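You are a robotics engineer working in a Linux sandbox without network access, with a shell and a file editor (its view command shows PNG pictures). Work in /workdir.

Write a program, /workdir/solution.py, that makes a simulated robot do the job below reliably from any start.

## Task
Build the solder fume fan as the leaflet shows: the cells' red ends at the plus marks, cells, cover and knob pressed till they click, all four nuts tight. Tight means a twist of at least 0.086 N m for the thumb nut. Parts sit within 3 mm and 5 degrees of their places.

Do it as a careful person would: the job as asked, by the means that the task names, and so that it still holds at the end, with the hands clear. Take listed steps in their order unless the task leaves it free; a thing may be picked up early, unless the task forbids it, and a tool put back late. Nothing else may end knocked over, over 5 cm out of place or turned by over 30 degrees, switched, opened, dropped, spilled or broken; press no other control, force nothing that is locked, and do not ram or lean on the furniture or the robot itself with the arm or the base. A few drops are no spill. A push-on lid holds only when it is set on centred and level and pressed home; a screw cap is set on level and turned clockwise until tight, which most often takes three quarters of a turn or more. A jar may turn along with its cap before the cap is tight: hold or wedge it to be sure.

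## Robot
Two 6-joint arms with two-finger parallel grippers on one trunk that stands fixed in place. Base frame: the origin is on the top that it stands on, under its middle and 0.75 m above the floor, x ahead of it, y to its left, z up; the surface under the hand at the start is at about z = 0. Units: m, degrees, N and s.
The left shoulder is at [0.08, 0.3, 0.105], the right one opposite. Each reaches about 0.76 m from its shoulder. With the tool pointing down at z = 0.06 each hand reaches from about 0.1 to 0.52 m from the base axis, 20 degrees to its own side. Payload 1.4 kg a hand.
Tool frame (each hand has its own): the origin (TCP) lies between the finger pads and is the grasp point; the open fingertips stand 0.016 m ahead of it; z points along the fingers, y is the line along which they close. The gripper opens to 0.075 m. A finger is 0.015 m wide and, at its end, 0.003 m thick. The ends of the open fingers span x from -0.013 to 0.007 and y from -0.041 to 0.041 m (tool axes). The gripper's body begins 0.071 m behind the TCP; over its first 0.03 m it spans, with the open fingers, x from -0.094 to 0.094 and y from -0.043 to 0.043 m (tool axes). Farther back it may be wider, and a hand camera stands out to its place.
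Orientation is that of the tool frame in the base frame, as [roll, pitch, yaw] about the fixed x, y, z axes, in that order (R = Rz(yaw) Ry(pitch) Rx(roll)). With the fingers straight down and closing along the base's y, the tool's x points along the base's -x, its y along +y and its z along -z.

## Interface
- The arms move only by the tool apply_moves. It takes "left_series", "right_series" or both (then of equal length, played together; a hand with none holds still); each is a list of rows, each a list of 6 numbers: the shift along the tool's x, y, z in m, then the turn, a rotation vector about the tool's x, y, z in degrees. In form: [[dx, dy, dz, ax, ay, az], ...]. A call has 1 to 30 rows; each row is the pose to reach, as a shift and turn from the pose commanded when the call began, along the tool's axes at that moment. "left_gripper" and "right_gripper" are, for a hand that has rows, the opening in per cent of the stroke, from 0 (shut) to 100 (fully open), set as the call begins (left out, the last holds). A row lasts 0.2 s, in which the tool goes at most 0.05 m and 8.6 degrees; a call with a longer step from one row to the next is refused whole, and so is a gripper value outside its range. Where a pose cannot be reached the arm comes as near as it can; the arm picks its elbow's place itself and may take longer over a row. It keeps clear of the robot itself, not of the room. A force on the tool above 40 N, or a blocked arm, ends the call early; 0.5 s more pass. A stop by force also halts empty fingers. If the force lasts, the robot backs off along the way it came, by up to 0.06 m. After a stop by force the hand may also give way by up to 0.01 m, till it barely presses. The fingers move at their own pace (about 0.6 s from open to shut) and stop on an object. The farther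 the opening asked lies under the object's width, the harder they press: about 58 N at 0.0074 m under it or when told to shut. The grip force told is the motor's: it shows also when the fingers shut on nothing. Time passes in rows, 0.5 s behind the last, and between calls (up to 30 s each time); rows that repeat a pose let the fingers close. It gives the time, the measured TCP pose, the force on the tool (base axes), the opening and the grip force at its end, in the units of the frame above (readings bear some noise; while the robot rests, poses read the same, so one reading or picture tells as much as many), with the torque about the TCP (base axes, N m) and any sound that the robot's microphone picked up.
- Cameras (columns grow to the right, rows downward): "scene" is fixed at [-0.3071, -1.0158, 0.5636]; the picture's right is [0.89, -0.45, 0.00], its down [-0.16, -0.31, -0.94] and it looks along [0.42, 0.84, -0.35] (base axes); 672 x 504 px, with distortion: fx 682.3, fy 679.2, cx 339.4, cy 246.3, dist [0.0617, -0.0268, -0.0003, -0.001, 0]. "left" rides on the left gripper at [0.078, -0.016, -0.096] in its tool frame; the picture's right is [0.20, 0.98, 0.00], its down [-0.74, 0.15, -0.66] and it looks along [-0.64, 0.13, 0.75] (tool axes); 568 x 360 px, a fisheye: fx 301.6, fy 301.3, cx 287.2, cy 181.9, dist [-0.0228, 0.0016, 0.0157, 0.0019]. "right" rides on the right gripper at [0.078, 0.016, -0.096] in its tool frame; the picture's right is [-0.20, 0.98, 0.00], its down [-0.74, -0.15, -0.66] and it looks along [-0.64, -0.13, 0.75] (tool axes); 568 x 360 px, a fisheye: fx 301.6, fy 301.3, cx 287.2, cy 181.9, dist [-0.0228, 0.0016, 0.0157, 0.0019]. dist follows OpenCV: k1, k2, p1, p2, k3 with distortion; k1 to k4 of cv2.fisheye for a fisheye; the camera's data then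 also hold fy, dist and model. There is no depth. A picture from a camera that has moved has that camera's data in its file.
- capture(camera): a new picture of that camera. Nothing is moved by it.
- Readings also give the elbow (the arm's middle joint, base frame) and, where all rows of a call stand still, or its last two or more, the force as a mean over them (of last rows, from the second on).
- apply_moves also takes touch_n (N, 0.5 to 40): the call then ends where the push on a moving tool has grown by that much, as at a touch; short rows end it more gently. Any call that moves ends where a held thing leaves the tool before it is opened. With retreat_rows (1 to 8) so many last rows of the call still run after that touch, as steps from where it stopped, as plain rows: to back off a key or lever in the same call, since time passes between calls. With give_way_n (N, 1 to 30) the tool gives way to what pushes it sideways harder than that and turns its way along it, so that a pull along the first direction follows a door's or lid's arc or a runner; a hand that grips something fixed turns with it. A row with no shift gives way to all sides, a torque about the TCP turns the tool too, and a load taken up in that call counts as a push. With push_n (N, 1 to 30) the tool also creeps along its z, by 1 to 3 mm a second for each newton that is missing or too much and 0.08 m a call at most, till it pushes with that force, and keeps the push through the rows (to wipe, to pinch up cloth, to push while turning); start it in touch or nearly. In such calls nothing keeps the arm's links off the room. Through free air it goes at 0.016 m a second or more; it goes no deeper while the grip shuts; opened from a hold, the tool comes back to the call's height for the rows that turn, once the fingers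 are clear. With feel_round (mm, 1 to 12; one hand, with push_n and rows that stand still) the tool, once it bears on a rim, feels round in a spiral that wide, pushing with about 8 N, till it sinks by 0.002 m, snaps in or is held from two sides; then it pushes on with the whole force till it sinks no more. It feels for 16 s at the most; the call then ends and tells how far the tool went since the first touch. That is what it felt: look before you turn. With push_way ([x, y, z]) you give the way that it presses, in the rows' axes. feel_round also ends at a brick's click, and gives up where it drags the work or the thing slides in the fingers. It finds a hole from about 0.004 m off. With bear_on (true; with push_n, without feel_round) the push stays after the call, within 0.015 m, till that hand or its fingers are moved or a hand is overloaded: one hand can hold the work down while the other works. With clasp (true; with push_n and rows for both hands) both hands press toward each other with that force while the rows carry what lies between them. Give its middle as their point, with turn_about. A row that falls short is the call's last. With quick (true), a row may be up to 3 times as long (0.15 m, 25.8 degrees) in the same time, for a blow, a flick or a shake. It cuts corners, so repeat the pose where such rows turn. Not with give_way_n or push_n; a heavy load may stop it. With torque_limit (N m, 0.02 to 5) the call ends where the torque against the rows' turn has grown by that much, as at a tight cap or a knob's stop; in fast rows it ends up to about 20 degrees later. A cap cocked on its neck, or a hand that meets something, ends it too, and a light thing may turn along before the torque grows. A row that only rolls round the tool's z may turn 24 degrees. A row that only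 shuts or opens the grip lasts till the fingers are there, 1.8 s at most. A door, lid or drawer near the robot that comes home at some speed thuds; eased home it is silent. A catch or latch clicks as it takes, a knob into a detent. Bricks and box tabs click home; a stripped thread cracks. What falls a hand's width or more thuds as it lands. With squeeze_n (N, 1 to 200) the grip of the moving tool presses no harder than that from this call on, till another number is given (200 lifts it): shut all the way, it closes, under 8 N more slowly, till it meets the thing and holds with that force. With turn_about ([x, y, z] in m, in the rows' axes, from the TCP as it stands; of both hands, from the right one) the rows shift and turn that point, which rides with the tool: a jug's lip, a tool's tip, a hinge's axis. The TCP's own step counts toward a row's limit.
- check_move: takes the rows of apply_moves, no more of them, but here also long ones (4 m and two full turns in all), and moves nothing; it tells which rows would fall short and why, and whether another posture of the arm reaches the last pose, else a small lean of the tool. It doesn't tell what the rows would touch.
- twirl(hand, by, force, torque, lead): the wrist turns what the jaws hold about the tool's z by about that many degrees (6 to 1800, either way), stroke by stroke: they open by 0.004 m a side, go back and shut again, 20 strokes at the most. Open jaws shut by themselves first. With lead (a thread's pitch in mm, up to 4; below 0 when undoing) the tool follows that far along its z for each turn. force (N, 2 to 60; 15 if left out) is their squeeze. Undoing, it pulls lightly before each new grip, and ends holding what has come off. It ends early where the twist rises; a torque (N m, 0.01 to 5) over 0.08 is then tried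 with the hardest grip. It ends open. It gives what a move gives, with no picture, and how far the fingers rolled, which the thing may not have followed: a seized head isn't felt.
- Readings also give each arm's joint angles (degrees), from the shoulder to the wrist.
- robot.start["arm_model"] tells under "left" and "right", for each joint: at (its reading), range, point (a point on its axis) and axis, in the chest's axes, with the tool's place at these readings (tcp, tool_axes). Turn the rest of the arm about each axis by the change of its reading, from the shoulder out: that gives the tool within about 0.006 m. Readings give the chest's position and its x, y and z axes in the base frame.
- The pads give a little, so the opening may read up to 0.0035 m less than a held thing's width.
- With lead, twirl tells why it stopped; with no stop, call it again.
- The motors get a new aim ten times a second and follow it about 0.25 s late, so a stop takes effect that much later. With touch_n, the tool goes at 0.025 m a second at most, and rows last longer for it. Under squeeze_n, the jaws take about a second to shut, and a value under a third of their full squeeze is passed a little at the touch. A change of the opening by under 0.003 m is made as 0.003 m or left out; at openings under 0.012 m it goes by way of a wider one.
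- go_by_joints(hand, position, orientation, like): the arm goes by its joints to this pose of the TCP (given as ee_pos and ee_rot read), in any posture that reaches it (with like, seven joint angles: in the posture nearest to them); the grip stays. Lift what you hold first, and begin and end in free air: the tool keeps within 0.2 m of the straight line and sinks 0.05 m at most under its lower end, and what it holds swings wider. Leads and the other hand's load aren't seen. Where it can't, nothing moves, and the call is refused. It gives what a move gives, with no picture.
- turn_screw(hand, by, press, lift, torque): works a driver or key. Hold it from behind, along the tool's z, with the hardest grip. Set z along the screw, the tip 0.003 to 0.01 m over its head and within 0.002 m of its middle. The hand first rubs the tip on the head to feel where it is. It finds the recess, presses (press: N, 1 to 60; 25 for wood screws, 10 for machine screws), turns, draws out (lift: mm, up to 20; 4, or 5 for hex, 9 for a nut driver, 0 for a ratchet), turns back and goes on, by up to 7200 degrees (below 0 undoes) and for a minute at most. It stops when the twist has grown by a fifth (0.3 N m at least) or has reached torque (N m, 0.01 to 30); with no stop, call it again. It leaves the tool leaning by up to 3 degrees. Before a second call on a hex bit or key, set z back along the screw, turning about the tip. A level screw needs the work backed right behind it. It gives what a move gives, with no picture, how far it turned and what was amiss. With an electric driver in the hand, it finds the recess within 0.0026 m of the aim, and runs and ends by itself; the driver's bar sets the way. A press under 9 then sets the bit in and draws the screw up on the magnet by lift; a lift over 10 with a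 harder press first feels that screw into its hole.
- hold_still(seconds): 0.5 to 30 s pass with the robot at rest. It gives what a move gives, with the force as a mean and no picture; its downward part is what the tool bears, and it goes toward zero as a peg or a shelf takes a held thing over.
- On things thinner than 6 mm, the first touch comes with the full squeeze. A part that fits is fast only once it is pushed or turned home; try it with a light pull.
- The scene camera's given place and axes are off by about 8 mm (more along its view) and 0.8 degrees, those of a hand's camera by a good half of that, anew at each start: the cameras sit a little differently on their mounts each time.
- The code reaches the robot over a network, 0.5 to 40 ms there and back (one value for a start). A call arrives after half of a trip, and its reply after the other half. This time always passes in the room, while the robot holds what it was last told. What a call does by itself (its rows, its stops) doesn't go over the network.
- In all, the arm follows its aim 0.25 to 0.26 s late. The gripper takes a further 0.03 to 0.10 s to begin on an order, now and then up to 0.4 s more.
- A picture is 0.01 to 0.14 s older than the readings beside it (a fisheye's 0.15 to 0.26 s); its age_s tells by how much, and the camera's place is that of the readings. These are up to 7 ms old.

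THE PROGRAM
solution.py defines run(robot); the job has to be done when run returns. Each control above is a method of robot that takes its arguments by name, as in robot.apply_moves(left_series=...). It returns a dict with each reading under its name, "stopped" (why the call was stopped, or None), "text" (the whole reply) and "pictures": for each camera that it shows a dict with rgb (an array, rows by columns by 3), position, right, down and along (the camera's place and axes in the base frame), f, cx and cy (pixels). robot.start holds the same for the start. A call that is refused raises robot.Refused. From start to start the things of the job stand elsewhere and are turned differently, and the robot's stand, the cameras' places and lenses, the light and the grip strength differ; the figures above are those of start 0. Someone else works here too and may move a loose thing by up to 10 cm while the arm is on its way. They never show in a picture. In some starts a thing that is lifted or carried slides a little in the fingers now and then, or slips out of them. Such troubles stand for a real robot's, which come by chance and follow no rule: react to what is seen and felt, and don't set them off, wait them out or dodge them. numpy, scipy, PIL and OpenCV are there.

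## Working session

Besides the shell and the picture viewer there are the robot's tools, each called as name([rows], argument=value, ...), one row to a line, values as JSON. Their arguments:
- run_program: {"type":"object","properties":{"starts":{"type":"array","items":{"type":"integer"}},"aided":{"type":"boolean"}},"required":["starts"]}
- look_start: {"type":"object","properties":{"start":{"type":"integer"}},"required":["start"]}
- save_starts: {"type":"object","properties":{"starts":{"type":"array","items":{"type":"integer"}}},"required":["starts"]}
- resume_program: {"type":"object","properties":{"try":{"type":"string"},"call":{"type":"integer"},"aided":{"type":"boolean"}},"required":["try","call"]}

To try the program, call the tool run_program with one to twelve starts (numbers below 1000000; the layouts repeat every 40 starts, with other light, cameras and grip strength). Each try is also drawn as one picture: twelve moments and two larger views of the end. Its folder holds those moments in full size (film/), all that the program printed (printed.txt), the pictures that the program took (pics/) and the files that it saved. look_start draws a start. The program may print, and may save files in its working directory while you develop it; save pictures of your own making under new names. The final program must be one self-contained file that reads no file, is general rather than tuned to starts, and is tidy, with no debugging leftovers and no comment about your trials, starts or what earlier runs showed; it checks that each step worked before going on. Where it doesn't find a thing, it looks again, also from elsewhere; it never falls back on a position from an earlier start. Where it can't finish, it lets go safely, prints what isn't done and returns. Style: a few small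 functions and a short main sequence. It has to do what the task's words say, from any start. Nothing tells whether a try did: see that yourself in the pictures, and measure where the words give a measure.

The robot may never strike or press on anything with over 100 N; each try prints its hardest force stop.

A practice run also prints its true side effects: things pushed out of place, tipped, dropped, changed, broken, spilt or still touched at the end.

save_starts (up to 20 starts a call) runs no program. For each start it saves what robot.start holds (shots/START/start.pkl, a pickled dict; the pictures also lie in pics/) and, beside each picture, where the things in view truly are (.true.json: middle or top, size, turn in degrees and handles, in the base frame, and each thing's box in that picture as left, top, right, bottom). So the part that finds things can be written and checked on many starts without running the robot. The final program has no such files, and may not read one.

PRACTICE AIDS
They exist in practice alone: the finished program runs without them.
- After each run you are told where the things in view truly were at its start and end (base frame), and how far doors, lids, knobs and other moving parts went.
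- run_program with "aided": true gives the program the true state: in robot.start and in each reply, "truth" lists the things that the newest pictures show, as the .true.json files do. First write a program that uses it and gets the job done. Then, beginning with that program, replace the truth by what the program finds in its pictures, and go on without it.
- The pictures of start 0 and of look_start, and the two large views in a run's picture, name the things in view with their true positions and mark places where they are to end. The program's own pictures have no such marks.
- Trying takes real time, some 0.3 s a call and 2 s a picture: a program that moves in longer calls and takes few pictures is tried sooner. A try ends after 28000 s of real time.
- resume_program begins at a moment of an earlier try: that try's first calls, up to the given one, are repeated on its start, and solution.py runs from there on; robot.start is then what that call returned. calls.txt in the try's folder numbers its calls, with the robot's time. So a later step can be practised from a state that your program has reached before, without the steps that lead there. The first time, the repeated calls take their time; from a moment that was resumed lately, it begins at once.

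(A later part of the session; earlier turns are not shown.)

```bash
cd /workdir; cat src/i_job.py
```

```text
# ---------------------------------------------------------------- taking and leaving parts

class Step:
    """A kind of part, its seat on the base, and how high over the seat it first touches."""

    def __init__(self, kind, at, height, entry):
        self.kind, self.seat, self.entry = kind, pose(np.r_[at, height] * MM), entry * MM
        self.floor = (height + (entry if kind == 'filter' else 0) + 2.5) * MM  # the fingers stay over this
        self.part, self.clicked, self.done = None, False, False


SOFT_GRIPS = {'spacer': 0.0092, 'filter': 0.036}  # openings that hold these without squashing them
REGRIP_COST = 2.5


def sliding(arm):
    """The covariance for a held part, which may slide down between the pads or turn there."""
    down = np.r_[arm.tool.T[2, :3] * 1.5 * MM, 0, 0, 0]
    return np.diag(spread(0.25, 0.1, 0.25, 0.1, 1.5, 0.1)) + np.outer(down, down)


def holds(arm, kind):
    return arm.clasps() and -3.6 < arm.tool.gap / MM - GRIPS[kind][0] < 0.4


def head_room(kind):
    """How far a hand must rise from its grip till the fingertips are over the part."""
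    return max(solid.points[:, 2].max() for solid in SOLIDS[kind]) - GRIPS[kind][1] * MM + 4 * MM


def snug_gap(kind):
    return (GRIPS[kind][0] + 5) * MM


def require(bench, arm, doubts):
    """Looks at some things. One that doesn't show, and isn't felt in the hand, has to be found again."""
    for thing in bench.sight(arm, doubts):
        if thing.parent is not arm.tool or not holds(arm, thing.kind):
            thing.known = thing.parent is arm.tool
            raise Setback(f'the {thing.kind} is not where it should be')


def seat_ratings(bench, thing, step):
    return Planner(bench, thing, step.floor).ratings(bench.base.T @ step.seat, snug_gap(step.kind), step.entry + 8 * MM)


def choose_grip(bench, parts, step):
    """The part, arm and grip that serve a step best, and the least cost that any grip has at the seat."""
    seats = seat_ratings(bench, parts[0], step)
    ideal = min(cost for cost, _ in seats.values())
    options = [(cost + min(seats[key][0], ideal + REGRIP_COST + 0.5), thing, key[0], G) for thing in parts
               for key, (cost, G) in Planner(bench, thing).ratings(thing.T, open_gap(step.kind), head_room(step.kind)).items()]
    cost, thing, arm, G = min(options, key=lambda option: option[0])
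    if cost == np.inf:
        raise Setback(f'the {step.kind} or its seat is out of reach')
    return thing, arm, G, ideal


def approach(bench, arm, thing, G):
    """Brings the open fingers down round a part. They leave the height of its top only once they are in line with it."""
    kind, trim = thing.kind, np.array([0, 0, -MM, 0, 0, 0])
    height, over = head_room(kind), Obstacles([bench.trunk]).way_up(arm, thing.T @ G, open_gap(kind))[1]
    bench.bring(arm, over(thing.T @ G, height + 0.026), open_gap(kind))
    require(bench, arm, {thing: pushed(1.5, 1)})
    for ease in np.linspace(0, 1, 8):
        with contextlib.suppress(OutOfReach):
            arm.glide(nudged(over(thing.T @ G, height), trim), shift=0.012)
        trim = np.clip(trim + 0.6 * (arm.lag() * (1, 1, 1, 0, 0, 0) - trim), -8 * MM, 8 * MM)
        require(bench, arm, {thing: pushed(0.7, 0.5)})
        miss = twist_between(arm.tool.T, thing.T @ G)
        across, above = abs(miss[:3] @ arm.tool.T[:3, 1]) / MM, -miss[2] / MM
        along = np.sqrt(max(miss[:2] @ miss[:2] / MM ** 2 - across ** 2, 0))
        if not height and across < 1.5 + ease and along < 1.3 + 2.5 * ease and -1.2 - ease < above < 2.2:
            return
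        height = 0 if across < (1.5 if height else 3) + ease and (height or above < 6) else head_room(kind)
    raise Setback(f'the fingers did not get down round the {kind}')


def shut_on(arm, kind):
    """Grips a part. A spacer that resists more than it should is askew or has its hole squashed, and is taken anew."""
    for attempt in range(5):
        arm.grip(SOFT_GRIPS.get(kind, 0), rows=5)
        if kind != 'spacer' or arm.squeeze < 14.5 + 1.5 * attempt:
            return holds(arm, kind)
        arm.grip(snug_gap(kind))
    return False


def pick(bench, arm, thing, G):
    """Grips a part and lifts it a little. The fingers square and centre it as they shut."""
    bench.blocked.append(thing.T @ G)
    approach(bench, arm, thing, G)
    if not shut_on(arm, thing.kind):
        raise Setback(f'the fingers did not get hold of the {thing.kind}')
    place = thing.parent, thing.local
    H = inverse(arm.tool.T) @ thing.T
    if SYMMETRY[thing.kind]:
        k = np.abs(H[1, :3]).argmax()
        H[:3, :3] = Rotation.align_vectors([(0, 1, 0)], [H[:3, k] * np.sign(H[1, k])])[0].as_matrix() @ H[:3, :3]
    H[1, 3] = 0
    thing.put(arm.tool, H, spread(0.5, 0.25, 0.4, 0.4, 1, 0.4))
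    if bench.sight(arm, {thing: spread(0.7, 0.1, 0.1, 0.1, 1.5, 0.1)}) and thing.kind == 'spacer':
        thing.put(*place, lying(2, 0))
        raise Setback('the spacer does not show between the fingers')
    with contextlib.suppress(OutOfReach):
        arm.glide(arm.eased(raised(arm.tool.T, 0.012)), rest=1)
    if not holds(arm, thing.kind):
        raise Setback(f'the {thing.kind} has slipped')
    bench.blocked.pop()


def let_go(arm, thing, parent, place, variances):
    """Opens the fingers a little and draws them straight up, clear of the rods."""
    arm.grip(snug_gap(thing.kind))
    thing.put(parent, place, variances)
    arm.glide(arm.eased(raised(arm.tool.T, max(0.095 - arm.tool.T[2, 3], 0.02))))


def put_aside(bench, arm, thing, step):
    """Sets a held part down on the bare table, turned so that a good grip for its seat can be had."""
    kind, planner, options = thing.kind, Planner(bench, thing), []
    seats = seat_ratings(bench, thing, step)
    for spot, yaw in itertools.product(planner.spots(thing), range(0, SYMMETRY[kind] or 1, 30)):
        place = flat_pose(spot, yaw)
        onward = min(cost + seats[key][0] for key, (cost, _) in planner.ratings(place, open_gap(kind), head_room(kind)).items())
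        options += [(min(onward, 50) + planner.cost(arm, place @ S @ inverse(thing.local), snug_gap(kind), 0.02), place @ S)
                    for S in symmetric_turns(kind)]
    place = min(options, key=lambda option: option[0])[1]
    bench.bring(arm, raised(place @ inverse(thing.local), 0.02))
    bench.sight(arm, {thing: sliding(arm)})
    arm.glide(arm.eased(raised(place @ inverse(thing.local), -3 * MM)), shift=0.008)
    let_go(arm, thing, None, flat_pose((*thing.T[:2, 3], place[2, 3]), yaw_of(thing.T)), lying(1.5, 3))


# ---------------------------------------------------------------- fitting parts

CLICKING = ('cell', 'cover', 'knob')
ENTERED = {'nut': 1.1, 'filter': 1.8}  # mm; a thread, or the fingers on the frame's rim, let these sink only a little


class Fitting:
    """Guides a held part onto its seat."""

    def __init__(self, bench, arm, step, ideal):
        self.bench, self.arm, self.step, self.thing, self.trim = bench, arm, step, step.part, np.zeros(6)
        self.dither = pose()
        planner, grip = Planner(bench, self.thing, step.floor), inverse(self.thing.local)
        cost, self.seat = min(((planner.cost(arm, bench.base.T @ step.seat @ S @ grip, snug_gap(step.kind), step.entry + 8 * MM),
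                                step.seat @ S) for S in symmetric_turns(step.kind)), key=lambda option: option[0])
        if cost > ideal + REGRIP_COST:
            raise Setback(f'the {step.kind} needs another grip')
        arm.sounds = ''

    def hand(self):
        """The hand's pose with the part on its seat."""
        return self.bench.base.T @ self.seat @ self.dither @ inverse(self.thing.local)

    def height(self):
        return self.thing.T[2, 3] - (self.bench.base.T @ self.seat)[2, 3]

    def move(self, *heights, shift=0.005):
        self.arm.glide(*(nudged(raised(self.hand(), height), self.trim) for height in heights), shift=shift)
        if not holds(self.arm, self.step.kind):
            raise Setback(f'the {self.step.kind} has slipped')

    def enter(self):
        """Hovers over the seat, lines the part up by sight and lowers it till it has gone in, trying ever farther around."""
        bench, arm, thing, entry = self.bench, self.arm, self.thing, self.step.entry
        guided, doubts, touches = thing.kind in ('cell', 'cover'), {bench.base: pushed(0.5, 0.3)}, 0
        bench.bring(arm, raised(self.hand(), entry + 0.02))
        require(bench, arm, {thing: sliding(arm), bench.base: pushed(1, 0.5)})
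        for attempt in range(16):
            self.move(entry + 8 * MM, entry + MM)
            require(bench, arm, doubts)
            miss = twist_between(arm.tool.T, self.hand()) * (1, 1, 0, 0, 0, bool(SYMMETRY[thing.kind]))
            self.trim += 0.55 * miss
            if np.linalg.norm(miss * (1, 1, 1, 1, 1, 0.035)) < (1.3 if guided else 0.7 + 0.05 * attempt) * MM:
                self.move(entry - 7 * MM)
                if guided or self.height() < entry - ENTERED.get(thing.kind, 2.5) * MM:
                    return
                if thing.kind != 'filter':  # the touch may have shifted it; the filter shows too badly here to tell
                    doubts[thing] = sliding(arm) / 4
                touches += 1
                self.dither = pose(turn(2, 137.5 * touches)[:, 0] * 0.45 * np.sqrt(touches) * MM)
        raise Setback(f'the {thing.kind} did not go in')

    def press_home(self):
        """Lowers the part onto its seat, and presses one that clicks till it does."""
        kind, entry = self.step.kind, self.step.entry
        for height in np.linspace(entry - 7 * MM, -4 * MM, int(entry / 0.025) + 2)[1:]:
            self.move(height, shift=0.006)
        forces = [7, 12, 17, 22, 27, 32] if kind in CLICKING else [5, 9, 13]
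        while not self.clicked() and (kind in CLICKING or self.height() > 2.5 * MM):
            if not forces:
                raise Setback(f'the {kind} did not go home')
            self.arm.bear_down(nudged(self.hand(), self.trim), self.thing.local[:3, 3], forces.pop(0))
        self.move(self.height() - 2 * MM, shift=0.008)

    def clicked(self):
        return 'snap' in self.arm.sounds

    def lower(self):
        """The filter drops into its pocket, a nut gets its first turn, and all else is taken right down."""
        if self.thing.kind == 'filter':
            self.move(6 * MM)
        elif self.thing.kind == 'nut':
            G = flat_pose((0, 0, 0), yaw_of(self.bench.base.T @ self.seat)) @ inverse(self.thing.local)
            Wrench(self.bench, self.arm, self.step, G).stroke()
        else:
            self.press_home()

    def finish(self):
        """Brings the part home, lets go and looks at it. Only a part that cannot be fast yet is ever lifted off again."""
        bench, thing, doubt = self.bench, self.thing, spread(0.5, 0.5, 1, 1, 1, 1)
        try:
            self.lower()
        except Setback:
            if self.arm.clasps() and not self.clicked() and thing.kind != 'nut':
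                raise
        self.step.clicked = self.clicked()
        if thing.kind == 'nut':
            return let_go(self.arm, thing, bench.base, raised(self.seat, FREE_THREAD), np.zeros(6))
        let_go(self.arm, thing, bench.base, self.seat, doubt)
        require(bench, self.arm, {bench.base: pushed(1, 0.5)} | ({} if self.step.clicked else {thing: doubt}))


def seated(bench, step):
    """Whether a step's part has clicked, is on its thread, or has been seen on its seat."""
    if step.kind in CLICKING:
        return step.clicked
    if not (step.part and step.part.known and step.part.parent is bench.base):
        return False
    T, period = inverse(step.seat) @ step.part.local, SYMMETRY[step.kind] or 1e-3
    misses = np.array([np.linalg.norm(T[:2, 3]) / (2.8 * MM), T[2, 3] / (2.5 * MM), tilt_of(T) / 4.5,
                       ((yaw_of(T) + period / 2) % period - period / 2) / 4.5])
    return step.kind == 'nut' or abs(misses).max() < (3 if step.kind == 'filter' else 1)  # black on black shows badly


# ---------------------------------------------------------------- tightening nuts

TIGHT = 0.14  # N m, with a margin over the 0.086 asked for
PITCH, FREE_THREAD, WRENCH_GAP = 0.7 * MM, 4 * MM, 29 * MM


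class Wrench:
    """Turns a nut on its rod, stroke by stroke, with the whole hand going round the rod."""

    def __init__(self, bench, arm, step, G):
        self.bench, self.arm, self.step, self.G, self.angle = bench, arm, step, G, 0.0

    def hand(self, angle, press=0.0):
        rod = self.bench.base.T @ self.step.seat
        return flat_pose((*rod[:2, 3], self.step.part.T[2, 3] - press), angle) @ self.G

    def height(self):
        return self.step.part.T[2, 3] - (self.bench.base.T @ self.step.seat)[2, 3]

    def limit(self, way):
        """The angle at which a turn clockwise (-1) or back (1) runs out of room."""
        trunk = Obstacles([self.bench.trunk])
        for angle in self.angle + way * np.arange(0, 300, 5):
            T = self.hand(angle + 5 * way)
            if self.arm.tool.room(self.arm.tool.angles_for(T)) < 3 or trunk.clearances(self.arm, T, WRENCH_GAP).min() < 5 * MM:
                break
        return angle

    def sweep(self, way, pace, press=0.0, wait=0, **options):
        """Turns as far as there is room, by pace degrees a row. Tells whether the torque limit ended it."""
        end = self.limit(way)
        angles = np.r_[[self.angle] * wait, self.angle + (end - self.angle) * eased_steps(abs(end - self.angle) / pace), end, end]
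        stopped = self.arm.send([self.arm.tool.angles_for(self.hand(angle, press)) for angle in angles], quick=True, **options)
        self.angle = (yaw_of(self.arm.tool.T @ inverse(self.G)) - end + 30) % 360 + end - 30 if stopped else end
        return stopped

    def stroke(self):
        """One turn clockwise, slower near the seat. Gives the angle turned, and whether the nut's twist ended it."""
        start = self.angle
        stopped = self.sweep(-1, 15 if self.height() > 0.8 * MM else 10, 2.5 * MM, torque_limit=TIGHT)
        return start - self.angle, stopped


def widest_wrench(bench, step):
    """The arm, wound back round a nut, that can make the longest strokes."""
    options = []
    for arm, heading in itertools.product(bench.arms, range(0, 360, 60)):
        wrench = Wrench(bench, arm, step, raised(grip_pose('nut', heading, 0), MM))
        wrench.angle = end = wrench.limit(-1)
        wrench.angle = wrench.limit(1)
        options.append((wrench.angle - end - 25 * arm.parked, wrench))
    return max(options, key=lambda option: option[0])[1]


def tighten(bench, step):
    """Screws a nut down till it resists with enough twist right at the start of a stroke."""
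    wrench, nut, turned = widest_wrench(bench, step), step.part, 0
    arm, drift = wrench.arm, {bench.base: pushed(1, 1)}
    bench.bring(arm, raised(wrench.hand(wrench.angle), 0.03), WRENCH_GAP)
    require(bench, arm, drift)
    arm.glide(wrench.hand(wrench.angle), shift=0.01)
    while turned < 1.7 * 360 * FREE_THREAD / PITCH:
        require(bench, arm, drift)
        arm.send([arm.tool.angles_for(wrench.hand(wrench.angle))] * 4, gap=0)
        if not holds(arm, 'nut'):
            nut.known = False
            raise Setback('a nut is not on its rod')
        angle, stopped = wrench.stroke()
        turned += max(angle, 60)
        nut.put(bench.base, raised(step.seat, max(wrench.height() - PITCH * angle / 360, 0) * (not stopped)), np.zeros(6))
        if stopped and angle < 50:
            arm.grip(WRENCH_GAP)
            return arm.glide(arm.eased(raised(arm.tool.T, 0.025)))
        wrench.sweep(1, 20, wait=3, gap=WRENCH_GAP)
    raise Fruitless('a nut does not come tight')


# ---------------------------------------------------------------- the job

def leaflet():
    return ([Step('cell', HOLDER + bay, 27, 12) for bay in BAYS] + [Step('cover', HOLDER, 16, 20), Step('knob', SHAFT, 18, 9.6)]
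            + [Step('spacer', STACK + hole, 16, 57) for hole in HOLES]
            + [Step('fan', STACK, 25, 48), Step('frame', STACK, 50, 23), Step('filter', STACK, 52, 10), Step('guard', STACK, 62, 11)]
            + [Step('nut', STACK + hole, 67.4, 5.6) for hole in HOLES])


def empty_hands(bench, step):
    """Lets go of what has not been lifted, puts a held part aside, or notes that it has been dropped."""
    for arm in bench.arms:
        if arm.clasps() and not bench.held(arm):
            arm.grip(arm.tool.gap + 8 * MM)
    if not bench.base.known:
        bench.find(bench.base)
    for arm in bench.arms:
        thing = bench.held(arm)
        if thing and arm.clasps():
            put_aside(bench, arm, thing, step)
        elif thing:
            thing.put(None, flat_pose(thing.T[:3, 3] * (1, 1, 0)), np.zeros(6))
            thing.known = False


def mount(bench, step, parts):
    """Fetches the handiest of some parts, or the one that sits badly, and puts it on its seat."""
    step.part, arm, G, ideal = choose_grip(bench, [thing for thing in parts if thing.parent] or parts, step)
    pick(bench, arm, step.part, G)
    fitting = Fitting(bench, arm, step, ideal)
    fitting.enter()
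    fitting.finish()


def try_step(bench, step, parts):
    empty_hands(bench, step)
    for thing in sorted(parts, key=lambda thing: thing is not step.part):
        if not thing.known and (thing is step.part or not any(other.known for other in parts)):
            with contextlib.suppress(Fruitless):
                bench.find(thing)
    parts = [thing for thing in parts if thing.known]
    if not parts:
        raise Fruitless(f'no {step.kind} was found')
    if not seated(bench, step):
        mount(bench, step, parts)
    if not seated(bench, step):
        raise Setback(f'the {step.kind} is not on its seat')
    if step.kind == 'nut':
        tighten(bench, step)


def carry_out(bench, step, steps):
    """Does a step, trying again after setbacks."""
    step.done, patience = False, 12
    parts = [thing for thing in bench.things if thing.kind == step.kind and not any(s.done and s.part is thing for s in steps)]
    while patience > 0:
        try:
            try_step(bench, step, parts)
            step.done = True
            return
        except Setback as setback:
            print(f'Setback: {setback}.')
            patience -= setback.cost
    empty_hands(bench, step)
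    raise Setback(f'the {step.kind} could not be fitted')


def run(robot):
    bench, steps = Bench(robot), leaflet()
    try:
        bench.take_stock(bench.survey())
        for step in steps + steps[-4:]:  # the nuts are tried a second time once all are on
            carry_out(bench, step, steps)
    except Setback as setback:
        print(f'Giving up: {setback}.')
    for arm in bench.arms:
        with contextlib.suppress(Setback):
            bench.park(arm)
    undone = [step.kind for step in steps if not step.done]
    print('Not done: ' + ', '.join(undone) + '.' if undone else 'The fume fan is built.')
```

```bash
cd /workdir; cat src/a_geom.py src/e_arm.py; cat dev/build.sh dev/mk.sh dev/tr.py
```

```text
"""Builds the solder fume fan with two soft arms and their hand cameras.

The readings of the arms are degrees off, so each picture is matched with shape
models of the fingers and the parts. One Kalman filter keeps the errors of both
arms and the places of all parts, and every move is made in true coordinates.
Lengths are in metres and angles in degrees; the shape models are in millimetres.
"""
import contextlib
import copy
import functools
import itertools

import cv2
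import numpy as np
from scipy.linalg import block_diag
from scipy.spatial import ConvexHull
from scipy.spatial.transform import Rotation

MM = 1e-3
UP = np.array([0.0, 0.0, 1.0])


class Setback(Exception):
    """A step did not work; it may be tried again, at a cost in patience."""
    cost = 1


class OutOfReach(Setback):
    """A hand did not get to a pose."""
    cost = 0.5


class Fruitless(Setback):
    """A long effort, like a search of the whole table, came to nothing."""
    cost = 4


# ---------------------------------------------------------------- poses

def turn(axis, degrees):
    """Rotation about the x, y or z axis (0, 1, 2)."""
    c, s = np.cos(np.radians(degrees)), np.sin(np.radians(degrees))
    i, j = (axis + 1) % 3, (axis + 2) % 3
    R = np.eye(3)
    R[i, i], R[i, j], R[j, i], R[j, j] = c, -s, s, c
    return R


def pose(place=(0, 0, 0), R=np.eye(3)):
    T = np.eye(4)
    T[:3, :3], T[:3, 3] = R, place
    return T


def flat_pose(place, yaw=0.0):
    return pose(place, turn(2, yaw))


def yaw_of(T):
    return np.degrees(np.arctan2(T[1, 0], T[0, 0]))


def tilt_of(T):
    return np.degrees(np.arccos(np.clip(T[2, 2], -1, 1)))


def inverse(T):
    return pose(-T[:3, 3] @ T[:3, :3], T[:3, :3].T)


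def act(T, points):
    return points @ T[:3, :3].T + T[:3, 3]


def nudged(T, twist):
    """T shifted by twist[:3] and turned about its own origin by twist[3:] (radians)."""
    return pose(T[:3, 3] + twist[:3], cv2.Rodrigues(np.array(twist[3:], float))[0] @ T[:3, :3])


def twist_between(A, B):
    """The twist that nudges A to B."""
    return np.r_[B[:3, 3] - A[:3, 3], Rotation.from_matrix(B[:3, :3] @ A[:3, :3].T).as_rotvec()]


def raised(T, height):
    return pose(T[:3, 3] + height * UP, T[:3, :3])


def backed(T, height):
    """A tool pose drawn back along the fingers till it is so much higher."""
    return pose(T[:3, 3] + height / T[2, 2] * T[:3, 2], T[:3, :3])


def spread(*sigmas):
    """Variances of a twist from its deviations: three in mm, three in degrees."""
    return np.r_[np.array(sigmas[:3]) * MM, np.radians(sigmas[3:])] ** 2


def pointing_down(place, heading, lean=0.0):
    """Tool pose whose camera looks toward the heading; the fingers lean that way too."""
    return pose(place, turn(2, heading) @ turn(1, 180 - lean))


# ---------------------------------------------------------------- arm geometry
# Both arms use the same six angles here: pan, shoulder, elbow, wrist, side tilt, roll.

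LOWEST = np.array([-140, -88, 32, -88, -88, -118.0])
HIGHEST = np.array([140, 118, 175, 88, 88, 118.0])
UPPER_ARM, FOREARM, WRIST = 0.264, np.array([0.245, 0, 0.06]), 0.074
WRIST_TO_TCP = np.array([0.044, 0, 0.1663])
FLIP = np.diag([-1.0, 1.0, -1.0])


def arm_chain(q):
    """Places and axes of the joints, and the tool pose, from the top of the arm's pillar."""
    R = turn(2, q[0])
    places, axes = [np.zeros(3), R[:, 0] * 0.02], [UP, R[:, 1]]
    for angle, link in ((q[1], UPPER_ARM * UP), (q[2] - 90, FOREARM), (q[3] - 90, -WRIST * UP)):
        R = R @ turn(1, angle)
        places.append(places[-1] + R @ link)
        axes.append(R[:, 1])
    axes[-1] = R[:, 0]
    R = R @ turn(0, q[4]) @ turn(2, q[5]) @ FLIP
    return np.array(places + places[-1:]), np.array(axes + [-R[:, 2]]), pose(places[-1] + R @ WRIST_TO_TCP, R)


def arm_angles(T):
    """Joint angles for a tool pose, seen from the top of the pillar; nan if it is too far."""
    w = T[:3, 3] - T[:3, :3] @ WRIST_TO_TCP
    pan = np.degrees(np.arctan2(w[1], w[0]))
    M = turn(2, -pan) @ T[:3, :3]
    lean = np.arctan2(M[0, 2], -M[2, 2])
    r, h = np.hypot(w[0], w[1]) - 0.02 - WRIST * np.sin(lean), w[2] + WRIST * np.cos(lean)
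    a, b, d = UPPER_ARM, np.linalg.norm(FOREARM), np.hypot(r, h)
    if not abs(a - b) < d < a + b:
        return np.full(6, np.nan)
    shoulder = np.degrees(np.arctan2(r, h) - np.arccos((a * a + d * d - b * b) / (2 * a * d)))
    elbow = 180 + np.degrees(np.arctan2(FOREARM[2], FOREARM[0]) - np.arccos((a * a + b * b - d * d) / (2 * a * b)))
    M = turn(1, np.degrees(lean)) @ M
    side = np.degrees(np.arcsin(np.clip(M[1, 2], -1, 1)))
    return np.array([pan, shoulder, elbow, 180 - np.degrees(lean) - shoulder - elbow, side,
                     yaw_of(turn(0, -side) @ M @ FLIP)])


def gravity_torques(q):
    places, axes, tool = arm_chain(q)
    centres = np.r_[(places[1:4] + places[2:5]) / 2, [places[4], places[4] + 0.07 * tool[:3, 2]]]
    weights = 9.81 * np.array([1.2, 0.9, 0.45, 0.4, 0.7])
    levers = np.array([weights[j - 1:] @ (centres[j - 1:] - places[j]) for j in range(1, 5)])
    return levers[:, 0] * axes[1:5, 1] - levers[:, 1] * axes[1:5, 0]


# ---------------------------------------------------------------- moving an arm

TRAVEL_HEIGHT = 0.135
ROW_SHIFT, ROW_TURN = 0.035, 7.5
STIFFNESS = np.array([80, 80, 80, 9, 9, 9])  # of the joints, N m per radian


def read_pose(reply, side):
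    return pose(reply[side + '_ee_pos'], Rotation.from_euler('xyz', reply[side + '_ee_rot'], degrees=True).as_matrix())


def eased_steps(length):
    """Shares of a way that is so many full rows long, with a soft start and end."""
    n = int(np.ceil(length + 2 * min(1, length + 0.01)))
    speed = np.minimum(np.minimum(np.arange(n) + 1, n - np.arange(n)), 3)
    shares = np.cumsum(speed) / speed.sum()
    return shares if speed.max() / speed.sum() * length <= 1.05 else eased_steps(length + 0.5)


def rows_apart(A, B, shift=ROW_SHIFT):
    twist = twist_between(A, B)
    return max(np.linalg.norm(twist[:3]) / shift, np.degrees(np.linalg.norm(twist[3:])) / ROW_TURN)


class Arm:
    """Moves a hand to true poses."""

    def __init__(self, robot, side, belief):
        self.robot, self.side, self.sign = robot, side, 1 if side == 'left' else -1
        self.pillar = pose((0.06, 0.3 * self.sign, 0.105))
        mount = Rotation.from_euler('xyz', (-41.04, 0, 90 - 11.7 * self.sign), degrees=True).as_matrix()
        self.tool = Tool(belief, self.pillar[:3, 3], pose((0.0782, -0.0163 * self.sign, -0.0958), mount))
        self.sounds, self.parked, self.was_stopped = '', False, False
        self.take_readings(robot.start)
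        self.aim = self.tool.q

    def take_readings(self, reply):
        q = arm_angles(inverse(self.pillar) @ read_pose(reply, self.side))
        self.tool.arrive(q, np.clip(self.tool.play + (q[0] - self.tool.q[0]) / 0.12, -1, 1), reply[self.side + '_finger_gap'])
        self.squeeze = reply[self.side + '_grasp_force']
        self.sounds += str(reply.get('heard') or '')

    def send(self, aims, gap=None, **options):
        """Plays one set of joint aims a row. Tells whether a torque limit ended it."""
        self.parked = False
        if gap is not None:
            options[self.side + '_gripper'] = float(np.clip(gap / 0.075 * 100, 0, 100))
        for first in range(0, len(aims), 30):
            start, rows, rolled = inverse(arm_chain(self.aim)[-1]), [], np.zeros(3)
            for aim in aims[first:first + 30]:
                twist = twist_between(np.eye(4), start @ arm_chain(aim)[-1])
                if twist[3:] @ rolled < -2:
                    twist[3:] *= 1 - 2 * np.pi / np.linalg.norm(twist[3:])
                rolled = twist[3:]
                rows.append([*map(float, twist[:3]), *map(float, np.degrees(rolled))])
            try:
                reply = self.robot.apply_moves(**{self.side + '_series': rows}, **options)
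            except self.robot.Refused as refusal:
                raise Setback(f'a move was refused ({refusal})') from None
            self.take_readings(reply)
            ended = reply['stopped'] or next((key for key in reply if 'reach' in key), None)
            self.aim = self.tool.q if ended else aim
            self.was_stopped |= bool(ended)
            if ended and 'torque_limit' in options and 'torque' in ended:
                return True
            if ended:
                raise (Setback if reply['stopped'] else OutOfReach)(f'the {self.side} hand was stopped ({ended})')
        return False

    def eased(self, T):
        """T, or the nearest pose that the arm reaches by leaning the hand outward and sinking."""
        out = np.degrees(np.arctan2(*(T - self.pillar)[1::-1, 3]))
        for k in range(40):
            E = pose(T[:3, 3] - max(k - 12, 0) * 3 * MM * UP, turn(2, out) @ turn(1, -2 * min(k, 12)) @ turn(2, -out) @ T[:3, :3])
            if self.tool.room(self.tool.angles_for(E)) > 1.5:
                return E
        raise OutOfReach('a pose is out of reach')

    def glide(self, *poses, shift=ROW_SHIFT, rest=2, **options):
        """Goes along straight lines through some poses."""
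        path, start = [], self.tool.pose_at(self.aim)
        for T in poses:
            twist = twist_between(start, T)
            path += [self.tool.angles_for(nudged(start, twist * share)) for share in eased_steps(rows_apart(start, T, shift))]
            start = T
        if np.isnan(path).any():
            raise OutOfReach('a pose is out of reach')
        self.send(list(np.clip(path + path[-1:] * rest, LOWEST + 0.3, HIGHEST - 0.3)), **options)

    def swing(self, stations, **options):
        """Goes through joint space, by way of some sets of readings."""
        fine = joint_path([self.aim] + list(stations))
        poses = [arm_chain(q)[-1] for q in fine]
        way = np.cumsum([0] + [rows_apart(A, B) + 1e-6 for A, B in zip(poses, poses[1:])])
        path = list(np.array([np.interp(eased_steps(way[-1]) * way[-1], way, column) for column in fine.T]).T)
        self.send(path + path[-1:] * 2, **options)

    def settle(self):
        """In free air: takes a lasting distance between hand and aim, as a stop may leave it, out of the aim."""
        if self.was_stopped and rows_apart(arm_chain(self.aim)[-1], arm_chain(self.tool.q)[-1], 0.015) > 0.2:
            self.aim = self.tool.q
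        self.was_stopped = False

    def lag(self):
        """The twist by which the hand trails its aim."""
        return twist_between(self.tool.T, self.tool.pose_at(self.aim))

    def bear_down(self, T, point, force):
        """Aims so that the soft joints keep the pose T while the hand presses down on a point of its frame."""
        q = self.tool.angles_for(T)
        places, axes, tool = arm_chain(q)
        aim = q - np.degrees(force * np.cross(axes, act(tool, point) - places)[:, 2] / STIFFNESS)
        self.swing([np.clip(aim, LOWEST + 0.3, HIGHEST - 0.3)])

    def grip(self, gap, rows=4):
        """Moves the fingers. A soft part that rebounds from them ends a call early, so it is repeated."""
        aims = [self.aim] * rows
        for _ in range(3):
            with contextlib.suppress(Setback):
                return self.send(aims, gap)

    def clasps(self):
        return self.squeeze > 2 and self.tool.gap > 3 * MM

    def view(self):
        return View(self.robot.capture(camera=self.side)['pictures'][self.side], self.tool)


def joint_path(corners):
    return np.concatenate([corners[:1]] + [np.linspace(a, b, 12)[1:] for a, b in zip(corners, corners[1:])])


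#!/bin/bash
# concatenates src into the self-contained solution.py
cd /workdir; cat src/*.py > ${1:-solution.py}; python -m pyflakes ${1:-solution.py} 2>/dev/null; python -c "import ast;ast.parse(open('${1:-solution.py}').read())"; wc -l ${1:-solution.py}
#!/bin/bash
# snapshot src and write a tracing solution.py
cd /workdir; d=/workdir/tmp/snap_$(date +%d%H%M%S); cp -r src $d
cat > solution.py <<E
import sys,os; sys.path.insert(0,'/workdir/dev'); os.environ['SRC']='$d'
import tr
def run(robot): tr.go(robot)
E
echo $d
"""tracing wrapper"""
import load,harness,traceback,resource
from load import *
from harness import Proxy
cv2.setNumThreads(1)
OUT=['notes.txt']
def note(*a):
    t=Proxy.log[-1][3].get('t',0) if Proxy.log else 0
    with open(OUT[0],'a') as f: print('%d t%.0f'%(Proxy.n,t or 0),*a,file=f)
def tw(v): return '[%s|%s]'%(' '.join('%.1f'%x for x in v[:3]*1e3),' '.join('%.1f'%x for x in np.degrees(v[3:])))
def wrap(owner,name,after=None,before=None):
    f=getattr(owner,name)
    def g(*a,**k):
        if before: before(*a,**k)
        r=f(*a,**k)
        if after: after(r,*a,**k)
        return r
    g.__name__=name;setattr(owner,name,g)
def callers():
    return [f for f in traceback.walk_stack(None) if '/dev/' not in f[0].f_code.co_filename]
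def rel(bench,t):
    if t.parent is None: return 'at%s%.0f'%((t.T[:3,3]*1e3).round(1),yaw_of(t.T))
    if t.parent is bench.base: return 'on%s y%.0f t%.1f'%((t.local[:3,3]*1e3).round(1),yaw_of(t.local),tilt_of(t.local))
    return 'in'+tw(bench.belief.x[t.block])
def a_sight(r,bench,arm,doubts):
    fr=[f for f,_ in callers() if f.f_code.co_name not in('require','sight','<listcomp>')][0];L=fr.f_locals
    s=' '.join('%s %.2f/%d %s'%(t.kind,*bench.view.scores.get(t,(-1,0)),rel(bench,t)) for t in dict.fromkeys([x for x in [bench.held(arm)] if x]+list(doubts)))
    note(' ',fr.f_code.co_name,arm.side[0],'f%.2f'%bench.view.scores[arm.tool][0],s,'LOST' if r else '','miss'+tw(twist_between(arm.tool.T,L['thing'].T@L['G']))+' trim'+tw(L['trim']).split('|')[0] if 'G' in L and 'trim' in L else 'lastmiss'+tw(L['miss']) if 'miss' in L else '')
def a_send(r,arm,aims,gap=None,**o):
    rep=Proxy.log[-1][3];F=np.array(rep[arm.side+'_ft_force'])
    if rep.get('heard') or rep['stopped'] or np.linalg.norm(F)>14: note('   heard',rep.get('heard'),'F',F)
    if gap is not None and len(aims)<7: note('   grip %.1f -> %.1f %.0fN'%(gap*1e3,arm.tool.gap*1e3,arm.squeeze))
def a_choose(r,bench,parts,step):
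    thing,arm,G,ideal=r;T=thing.T@G
    note(' choose',arm.side,rel(bench,thing),'lean %.0f'%((180-tilt_of(G))*-np.sign(G[2,0])),'head %.0f'%((yaw_of(T)+360)%360-180),'ideal %.1f'%ideal)
def a_stroke(r,w): note('   stroke angle %.0f by %.0f h %.2f'%(w.angle,r[0],w.height()*1e3),Proxy.log[-1][3]['stopped'] and 'STOP',Proxy.log[-1][3][w.arm.side+'_torque'])
def a_bear(r,arm,T,point,force): note('   bear %d z %.1f tilt %.1f'%(force,(arm.tool.T-T)[2,3]*1e3,np.degrees(np.linalg.norm(twist_between(T,arm.tool.T)[3:5]))),Proxy.log[-1][3][arm.side+'_ft_force'],Proxy.log[-1][3][arm.side+'_torque'])
def a_move(r,f,*h,**k):
    if h[-1]<f.step.entry: note('   move %.1f h %.1f'%(h[-1]*1e3,f.height()*1e3),Proxy.log[-1][3][f.arm.side+'_ft_force'],'gap %.1f'%(f.arm.tool.gap*1e3))
STATE={}
def b_step(bench,step,steps):
    STATE.update(bench=bench,steps=steps);note('STEP',steps.index(step),step.kind,'cpu %.0f rss %d'%(time.process_time(),resource.getrusage(0).ru_maxrss/1e3))
    if STATE.get('live'):
        pickle.dump((Proxy.n,bench,steps),open('ck_%d%s.pkl'%(steps.index(step),'b'*step.done),'wb'));harness.finish()
def a_stock(r,bench,views): note('stock',' '.join('%s:%s'%(t.kind,rel(bench,t) if t.known else 'MISSING') for t in bench.things))
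def said(*a):
    e=sys.exception();note('!!',*a,'@'+','.join(x.name for x in traceback.extract_tb(e.__traceback__)[1:] if x.name!='g') if e else '');print(Proxy.n,*a)
def install():
    wrap(Bench,'sight',a_sight);wrap(Arm,'send',a_send);wrap(load,'choose_grip',a_choose);wrap(Wrench,'stroke',a_stroke);wrap(Fitting,'move',a_move);wrap(Arm,'bear_down',a_bear);wrap(Bench,'inspect',lambda r,b,t,p,a,h:note('  inspect',(a[:3,3]*1e3).round(),r))
    wrap(load,'carry_out',before=b_step);wrap(Bench,'take_stock',a_stock);load.print=said
    wrap(Bench,'find',lambda r,b,t:note(' found',t.kind,rel(b,t)),lambda b,t:note(' find',t.kind));wrap(load,'put_aside',before=lambda b,a,t,s:note(' aside',t.kind))
def go(robot,main=None):
    install();STATE['live']=True;open('src.txt','w').write(os.environ.get('SRC',''))
    pickle.dump({k:v for k,v in robot.start.items() if k!='pictures'},open('start.pkl','wb'))
    try: (main or load.run)(Proxy(robot))
    except Exception: note('CRASH',traceback.format_exc());raise
    finally: harness.finish()
```

```bash
cd /workdir; cat src/b_shapes.py src/d_belief.py
```

```text
# ---------------------------------------------------------------- shapes

COLOURS = {  # logarithms, against the table top: brightness, red over green, yellow over blue
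    'table': (0, 0, 0), 'slab': (-.55, -.06, -.15), 'slot': (-1.1, -.03, -.1), 'steel': (-.55, 0, 0),
    'black': (-1.35, 0, 0), 'finger': (-1.5, 0, 0), 'white': (.17, 0, 0), 'hole': (-2, np.nan, np.nan),
    'red': (-.68, .85, .5), 'green': (-.55, -.62, .08), 'teal': (-.6, -.74, -.41), 'blue': (-.68, -.42, -.74),
    'orange': (-.48, .64, .92), 'foam': (-1.35, 0, 0), 'brass': (-.45, .22, .85), 'glint': (.3, .02, .2),
    'yellow': (-.22, .19, 1.15)}
BOLD, PLAIN, FINE, VAGUE = 99, 5, 2, 0  # from how many mm away a piece's edges are sought


class Solid:
    """A convex piece of a model: its planes, and sample points along its edges."""

    def __init__(self, corners, colour, reach=BOLD):
        corners = np.asarray(corners, float)
        hull = ConvexHull(corners)
        planes, face = np.unique(hull.equations.round(5) + 0.0, axis=0, return_inverse=True)
        self.colour, self.reach = colour, reach
        self.normals, self.offsets = planes[:, :3], -planes[:, 3] * MM
        self.centre = (corners.min(0) + corners.max(0)) / 2 * MM
        self.radius = np.linalg.norm(corners * MM - self.centre, axis=1).max()
        self.painted = np.ptp(corners, axis=0).min() < 0.5
        samples = []
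        for i, k in itertools.product(range(len(hull.simplices)), range(3)):
            f, g = face[i], face[hull.neighbors[i, k]]
            a, b = corners[np.delete(hull.simplices[i], k)] * MM
            length = np.linalg.norm(b - a)
            if f < g and length > 0.3 * MM:
                n = int(np.ceil(length / (3 * MM)))
                samples += [[*(a + (b - a) * (u + 0.5) / n), *((b - a) / n), f, g] for u in range(n)]
        samples = np.array(samples)
        self.points, self.steps, self.faces = samples[:, :3], samples[:, 3:6], samples[:, 6:].astype(int)
        self.crease = (self.normals[self.faces].prod(1).sum(1) < 0.55) & (not self.painted and colour != 'foam')

    def outline(self, eye):
        """Which samples lie on edges that show from there."""
        facing = (self.normals @ eye > self.offsets)[self.faces]
        return (facing[:, 0] != facing[:, 1]) | (facing.all(1) & self.crease)

    def hit(self, eye, rays):
        """Distance along each ray (inf for a miss) and the face that it meets."""
        slope = rays @ self.normals.T + 1e-12
        t = (self.offsets - self.normals @ eye) / slope
        entry = np.where(slope < 0, t, -1.0)
        near = entry.max(1)
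        return np.where((near > 0) & (near <= np.where(slope > 0, t, 9).min(1)), near, np.inf), entry.argmax(1)

    def distance(self, points):
        return (points @ self.normals.T - self.offsets).max(1)


def block(width, depth, low, high, colour, at=(0, 0), corner=0.0, reach=BOLD):
    arc = np.radians(np.arange(0, 91, 22.5))
    ring = [(at[0] + sx * (width / 2 - corner + corner * np.cos(a)), at[1] + sy * (depth / 2 - corner + corner * np.sin(a)))
            for sx in (-1, 1) for sy in (-1, 1) for a in arc]
    return Solid([(*p, z) for p in set(ring) for z in (low, high)], colour, reach)


def lathe(profile, colour, at=(0, 0), lying=False, reach=BOLD):
    """A round piece from (diameter, height) pairs; a lying one has its axis along x."""
    n = 24 if profile[0][0] > 5 else 12
    angles = np.arange(n) * 2 * np.pi / n
    scale = 0.5 * (1 + 3.3 / n ** 2)
    corners = np.array([(at[0] + d * scale * np.cos(a), at[1] + d * scale * np.sin(a), z) for d, z in profile for a in angles])
    return Solid(corners[:, [2, 0, 1]] if lying else corners, colour, reach)


def spot(diameter, height, colour, at=(0, 0), reach=FINE):
    return lathe([(diameter, height), (diameter, height + 0.02)], colour, at, reach=reach)


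def patch(width, depth, height, colour, at=(0, 0), corner=0.0, reach=BOLD):
    return block(width, depth, height, height + 0.02, colour, at, corner, reach)


SLAB_TOP, FLOOR_TOP, ROD_TOP, SHAFT_TOP = 16.0, 18.0, 73.0, 27.6
STACK, HOLDER, SHAFT = np.array([42.0, 8.0]), np.array([-40.2, 8.0]), np.array([4.0, -34.0])
HOLES = np.array([(25, 25), (-25, 25), (-25, -25), (25, -25)], float)
BAYS = np.array([(0, 15.2), (0, -15.2)])
PILLARS = np.array([(60, 300), (60, -300)])
KEEP_OUT = [block(72, 200, 0, 54, 'black', at) for at in PILLARS]  # over each plate; a hand cannot go in there


def base_solids():
    solids = [block(162, 92, 0, SLAB_TOP - 0.3, 'slab', corner=7),
              block(70.7, 53, SLAB_TOP, FLOOR_TOP, 'black', HOLDER, reach=VAGUE),
              lathe([(9.6, SLAB_TOP), (9.6, 18)], 'steel', SHAFT, reach=VAGUE),
              lathe([(5, 18), (5, SHAFT_TOP)], 'steel', SHAFT, reach=VAGUE)]
    solids += [patch(37.8, 3, SLAB_TOP, 'slot', STACK + (0, 6 * k), 1.4, FINE) for k in range(-3, 4)]
    solids += [lathe([(3.6, SLAB_TOP), (3.6, ROD_TOP - 1.2), (2, ROD_TOP)], 'steel', STACK + h) for h in HOLES]
    solids += [block(1.2, 53, FLOOR_TOP, 31.4, 'black', HOLDER + (x, 0)) for x in (-34.6, 34.6)]
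    for bay in HOLDER + BAYS:
        solids += [patch(12.9, 12.9, FLOOR_TOP + 0.05, 'red', bay + (24.1, 0)),
                   patch(8, 3.7, FLOOR_TOP + 0.05, 'white', bay + (-24, 3.2))]
        solids += [block(7, 1.2, FLOOR_TOP, 29, 'black', bay + (x, y), reach=VAGUE) for x in (-23, 23) for y in (-10, 10)]
    return solids


def trunk_solids():
    """The robot's own foot and pole, and the pillars of its arms on their plates."""
    ring = [(18 * np.cos(a), 18 * np.sin(a), 0) for a in np.arange(12) * np.pi / 6]
    return [lathe([(100, 0), (100, 45)], 'steel'), lathe([(80, 45), (70, 75), (50, 105)], 'black', reach=VAGUE),
            Solid(np.r_[np.add(ring, (5, 0, 100)), np.add(ring, (-75, 0, 320))], 'black', VAGUE),
            *(lathe([(66, 0), (66, 170)], 'black', at, reach=VAGUE) for at in PILLARS),
            *(block(70, 200, 0, 2, 'black', at, reach=VAGUE) for at in PILLARS)]


def corner_holes(height):
    return [spot(4.2, height + 0.05, 'hole', h, PLAIN) for h in HOLES]


SOLIDS = {
    'base': base_solids(),
    'trunk': trunk_solids(),
    'cell': [lathe([(18, -32.5), (18, 20.5)], 'green', lying=True), lathe([(18, 20.5), (18, 32.5)], 'red', lying=True)],
    'cover': [block(76, 58, 0, 24, 'teal', corner=3)],
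    'knob': [lathe([(16.5, 0), (16.5, 15)], 'yellow')],
    'spacer': [lathe([(12.8, 0.4), (12.8, 8.6)], 'blue'), spot(4.2, 9, 'hole')],
    'fan': [block(60, 60, 0, 25, 'black', corner=3), spot(19.3, 25.05, 'white', reach=BOLD)] + corner_holes(25),
    'frame': [block(60, 9.75, 0, 12, 'orange', (0, y), 3) for y in (-25.1, 25.1)] + corner_holes(12)
    + [block(9.75, 54, 0, 12, 'orange', (x, 0)) for x in (-25.1, 25.1)] + [block(41, 41, 0, 2, 'black', reach=VAGUE)],
    'filter': [block(39, 39, 0.4, 9, 'foam', corner=1.5)],
    'guard': [block(60, 60, 0, 5, 'white', corner=3)] + corner_holes(5)
    + [spot(d, 5.05 + k * 0.03, ('slot', 'white')[k % 2]) for k, d in enumerate((45, 40.4, 35.6, 31, 26.2, 21.6, 16.8, 12.2))]
    + [patch(46, 2.4, 5.35, 'white', reach=VAGUE), patch(2.4, 46, 5.35, 'white', reach=VAGUE)],
    'nut': [lathe([(16.9, 3.2), (16.9, 11.6)], 'brass'), lathe([(12.5, 0), (12.5, 3.2)], 'brass', reach=VAGUE),
            spot(3.8, 12, 'hole')]}


FINGER_TIP = 16.0
FINGER_RINGS = [  # corners of a finger's cross sections, from its tip up
    [(6.5, -0.35, 14.7), (6.5, 2.9, 14.7), (-6, 0, 14.9), (-6, 3.2, 14.9)],
    [(6.4, 0.86, -9.8), (5.9, 7.42, -9.8), (-26.7, 0.45, -9.6), (-26.7, 6, -9.6)],
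    [(6.3, 2.34, -39.7), (6.3, 19.23, -39.7), (-55.4, 2.87, -39.4), (-55.4, 16, -39.4)],
    [(8, 2.4, -51), (8, 26, -51), (-95, 3, -51), (-95, 26, -51)],
    [(8, 2.4, -72), (8, 28, -72), (-95, 3, -72), (-95, 28, -72)]]
FINGERS = {side: [Solid(np.array(FINGER_RINGS[k] + FINGER_RINGS[k + 1]) * (1, side, 1), 'finger', BOLD if k < 2 else VAGUE) for k in range(4)]
           for side in (1, -1)}
PALM = block(102, 90, -110, -60, 'finger', (-43, 0), reach=VAGUE)


def hand_pieces(T, gap):
    return [(solid, T @ pose((0, side * gap / 2, 0))) for side in FINGERS for solid in FINGERS[side]] + [(PALM, T)]


# ---------------------------------------------------------------- what is known

def lying(shift, yaw, height=0.15):
    """Variances for a thing that lies flat."""
    return spread(shift, shift, height, 0.15, 0.15, yaw)


def pushed(shift, yaw):
    """Variances for a thing that may have been pushed along."""
    return spread(shift, shift, 0, 0, 0, yaw)


class Belief:
    """One Gaussian over the errors of both arms and the places of all things."""

    def __init__(self):
        self.x, self.P = np.zeros(0), np.zeros((0, 0))

    def add(self, mean, variances):
        self.x, self.P = np.r_[self.x, mean], block_diag(self.P, np.diag(variances))
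        return slice(len(self.x) - len(mean), len(self.x))

    def saved(self):
        return self.x.copy(), self.P.copy()

    def loosen(self, block, variances, keep=1.0):
        self.x[block] *= keep
        self.P[block] *= keep
        self.P[:, block] *= keep
        self.P[block, block] += variances if variances.ndim == 2 else np.diag(variances)

    def weigh(self, J, weights, residuals):
        """The step and the covariance that some measurements lead to."""
        P = np.linalg.solve(np.eye(len(self.x)) + self.P @ (J.T * weights @ J), self.P)
        return P @ (J.T @ (weights * residuals)), (P + P.T) / 2


class Frame:
    """An uncertain pose, which rides on a parent frame or stands in the room."""

    def __init__(self, belief, parent=None, anchor=np.eye(4), variances=np.zeros(6)):
        self.belief, self.block = belief, belief.add(np.zeros(6), variances)
        self.parent, self.anchor = parent, anchor

    def put(self, parent, anchor, variances):
        self.parent, self.anchor = parent, anchor
        self.belief.loosen(self.block, variances, keep=0)

    @property
    def local(self):
        return nudged(self.anchor, self.belief.x[self.block])

    @property
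    def T(self):
        return self.parent.T @ self.local if self.parent else self.local

    def jacobian(self):
        """How the frame's twist in the room follows from the belief's state."""
        J, R = np.zeros((6, len(self.belief.x))), np.eye(3)
        if self.parent:
            J, T = self.parent.jacobian(), self.parent.T
            R = T[:3, :3]
            J[:3] += np.cross(J[3:].T, R @ self.local[:3, 3]).T
        J[:, self.block] += block_diag(R, R)
        return J


class Thing(Frame):
    def __init__(self, belief, kind):
        super().__init__(belief)
        self.kind, self.known = kind, False

    def put(self, parent, anchor, variances):
        super().put(parent, anchor, variances)
        self.known = True

    def loosen(self, variances):
        self.belief.loosen(self.block, variances)

    def pieces(self):
        T = self.T
        return [(solid, T) for solid in SOLIDS[self.kind]]

    def mistaken(self, view):
        """A nut and the knob look alike but for the nut's hole."""
        if self.kind not in ('nut', 'knob'):
            return False
        top = np.stack(np.meshgrid(np.arange(-4, 4.1, 0.5), np.arange(-4, 4.1, 0.5), 13.5 if self.kind == 'knob' else 12), -1)
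        brightness = view.shades_at(act(self.T, top[:, :, 0] * MM))[0][..., 0]
        return (np.median(brightness) - brightness.min() > 0.2) != (self.kind == 'nut')


class Tool:
    """The true pose of a hand: the read joint angles and a model of their errors."""
    ERRORS = np.array(  # mean and deviation: offsets, gains, sag per N m, play of the first joint
        [(0, 1.5), (0, 1.2), (0, 1.2), (0, 3), (0, 1.8), (0, 3.5)]
        + [(0.1, 0.15), (0, 0.15), (0.14, 0.15), (0.2, 0.25), (-0.42, 0.15), (0, 0.1)]
        + [(0.05, 0.02), (0.09, 0.04), (0.97, 0.15), (0.68, 0.1), (-0.12, 0.03)])
    SLACK = spread(0.4, 0.4, 0.4, 0.1, 0.1, 0.1)

    def __init__(self, belief, pillar, mount):
        self.belief, self.pillar = belief, pillar
        self.errors = belief.add(self.ERRORS[:, 0], self.ERRORS[:, 1] ** 2)
        self.foot = Frame(belief, None, pose(pillar, turn(1, -0.8)), spread(12, 8, 8, 0.5, 0.6, 0.1))
        self.slack = belief.add(np.zeros(6), self.SLACK)
        self.camera = Frame(belief, self, mount, spread(4.5, 3, 4.5, 0.3, 0.3, 0.3))
        self.q, self.play, self.gap, self.seen_at, self.memo = np.zeros(6), 0.0, 0.075, None, (None,)

    def terms(self, q):
        return np.c_[np.eye(6), np.diag((q - (0, 25, 80, 75, 0, 0)) / 50),
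                     np.diag(np.r_[0, gravity_torques(q), 0])[:, 1:5], np.eye(6)[0] * self.play]

    def chain(self):
        key = (self.q.tobytes(), self.play, self.belief.x[self.errors].tobytes())
        if key != self.memo[0]:
            terms = self.terms(self.q)
            self.memo = key, terms, *arm_chain(self.q + terms @ self.belief.x[self.errors])
        return self.memo[1:]

    @property
    def T(self):
        return nudged(self.foot.T @ self.chain()[-1], self.belief.x[self.slack])

    def jacobian(self):
        terms, places, axes, T = self.chain()
        J, R = self.foot.jacobian(), self.foot.T[:3, :3]
        J[:3] += np.cross(J[3:].T, R @ T[:3, 3]).T
        J[:, self.errors] = np.radians(np.r_[R @ np.cross(axes, T[:3, 3] - places).T, R @ axes.T]) @ terms
        J[:, self.slack] = np.eye(6)
        return J

    def pose_at(self, q):
        """The true pose at other readings."""
        T = arm_chain(q + self.terms(q) @ self.belief.x[self.errors])[-1]
        return nudged(self.foot.T @ T, self.belief.x[self.slack])

    def angles_for(self, T):
        """The readings at which the hand truly has this pose."""
        q = true = arm_angles(inverse(self.foot.T) @ nudged(T, -self.belief.x[self.slack]))
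        for _ in range(2):
            q = true - self.terms(q) @ self.belief.x[self.errors]
        return q

    def room(self, q):
        """Degrees left to the nearest joint stop. The wrist's comes nearer as the elbow straightens."""
        wrist = 72 + q[2] / 3 - q[3] - self.belief.x[self.errors][3]
        return np.nan_to_num(np.r_[q - LOWEST, HIGHEST - q, wrist].min(), nan=-99)

    def arrive(self, q, play, gap):
        """Takes new readings over; the unmodelled slack fades with the way gone."""
        keep = np.exp(-np.abs(q - self.q).sum() / 60)
        self.belief.loosen(self.slack, self.SLACK * (1 - keep ** 2), keep)
        self.q, self.play, self.gap = q, play, gap

    def pieces(self):
        return hand_pieces(self.T, self.gap)


def edge_terms(view, owners, wanted):
    """The edges that should show of the wanted owners, their owners' numbers and their Jacobian."""
    view.T = view.tool.camera.T
    pieces = [(k, piece) for k, owner in enumerate(owners) for piece in owner.pieces()]
    edges = Edges(view, [piece for _, piece in pieces], [owners[k] in wanted and piece[0].reach for k, piece in pieces])
    owner = np.array([k for k, _ in pieces])[edges.piece]
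    gradient = edges.gradient(view)

    def moved_by(frame, chosen):
        return np.c_[gradient[chosen], np.cross(edges.points[chosen] - frame.T[:3, 3], gradient[chosen])] @ frame.jacobian()

    J = -moved_by(view.tool.camera, owner >= 0)
    for k in set(owner):
        J[owner == k] += moved_by(owners[k], owner == k)
    return edges, owner, J


def fit_view(belief, view, things, wanted, widest):
    """Fits the wanted things to a picture. Gives the new covariance and, for each, how well and how much it shows."""
    owners = [view.tool] + [thing for thing in things if thing.known]
    prior, P, narrow = belief.x.copy(), belief.P, 1.0
    for _ in range(14):
        edges, owner, J = edge_terms(view, owners, [view.tool] + wanted)
        doubt = np.minimum(2.5 * np.sqrt(np.abs(J @ belief.P * J).sum(1)), widest)
        reach = np.maximum(doubt * narrow, 2)
        edges.search(view, reach)
        noise = np.maximum(reach / 3, 0.8)
        weights = edges.share * edges.strength * (reach < edges.limit) / (noise ** 2 + 2 * edges.offset ** 2)
        step, P = belief.weigh(J, weights, edges.offset + J @ (belief.x - prior))
        moved = np.abs(J @ (prior + step - belief.x)).max()
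        belief.x, narrow = prior + step, narrow * 0.68
        if narrow * doubt.max() < 1.2 and moved < 0.5:
            break
    found = edges.share * edges.strength * (np.abs(edges.offset) < 1.3)
    shown = {o: edges.share[owner == k].sum() for k, o in enumerate(owners)}
    return P, {o: (found[owner == k].sum() / (shown[o] + 1e-6), shown[o]) for k, o in enumerate(owners)}


def observe(belief, view, things, wanted, widest=30, least=0.5):
    """Takes a picture into the belief. Gives the wanted things that showed where they should."""
    tool = view.tool
    now = tool.q, tool.play, tool.gap
    tool.arrive(*view.readings)
    prior = belief.x.copy()
    while True:
        P, scores = fit_view(belief, view, things, wanted, widest)
        good = [thing for thing in wanted if scores[thing][0] > least]
        if all(thing in good or scores[thing][1] < 1 for thing in wanted):
            break
        belief.x, wanted = prior.copy(), good
    belief.P, view.T, view.scores = P, tool.camera.T, scores
    tool.arrive(*now)
    return good
```

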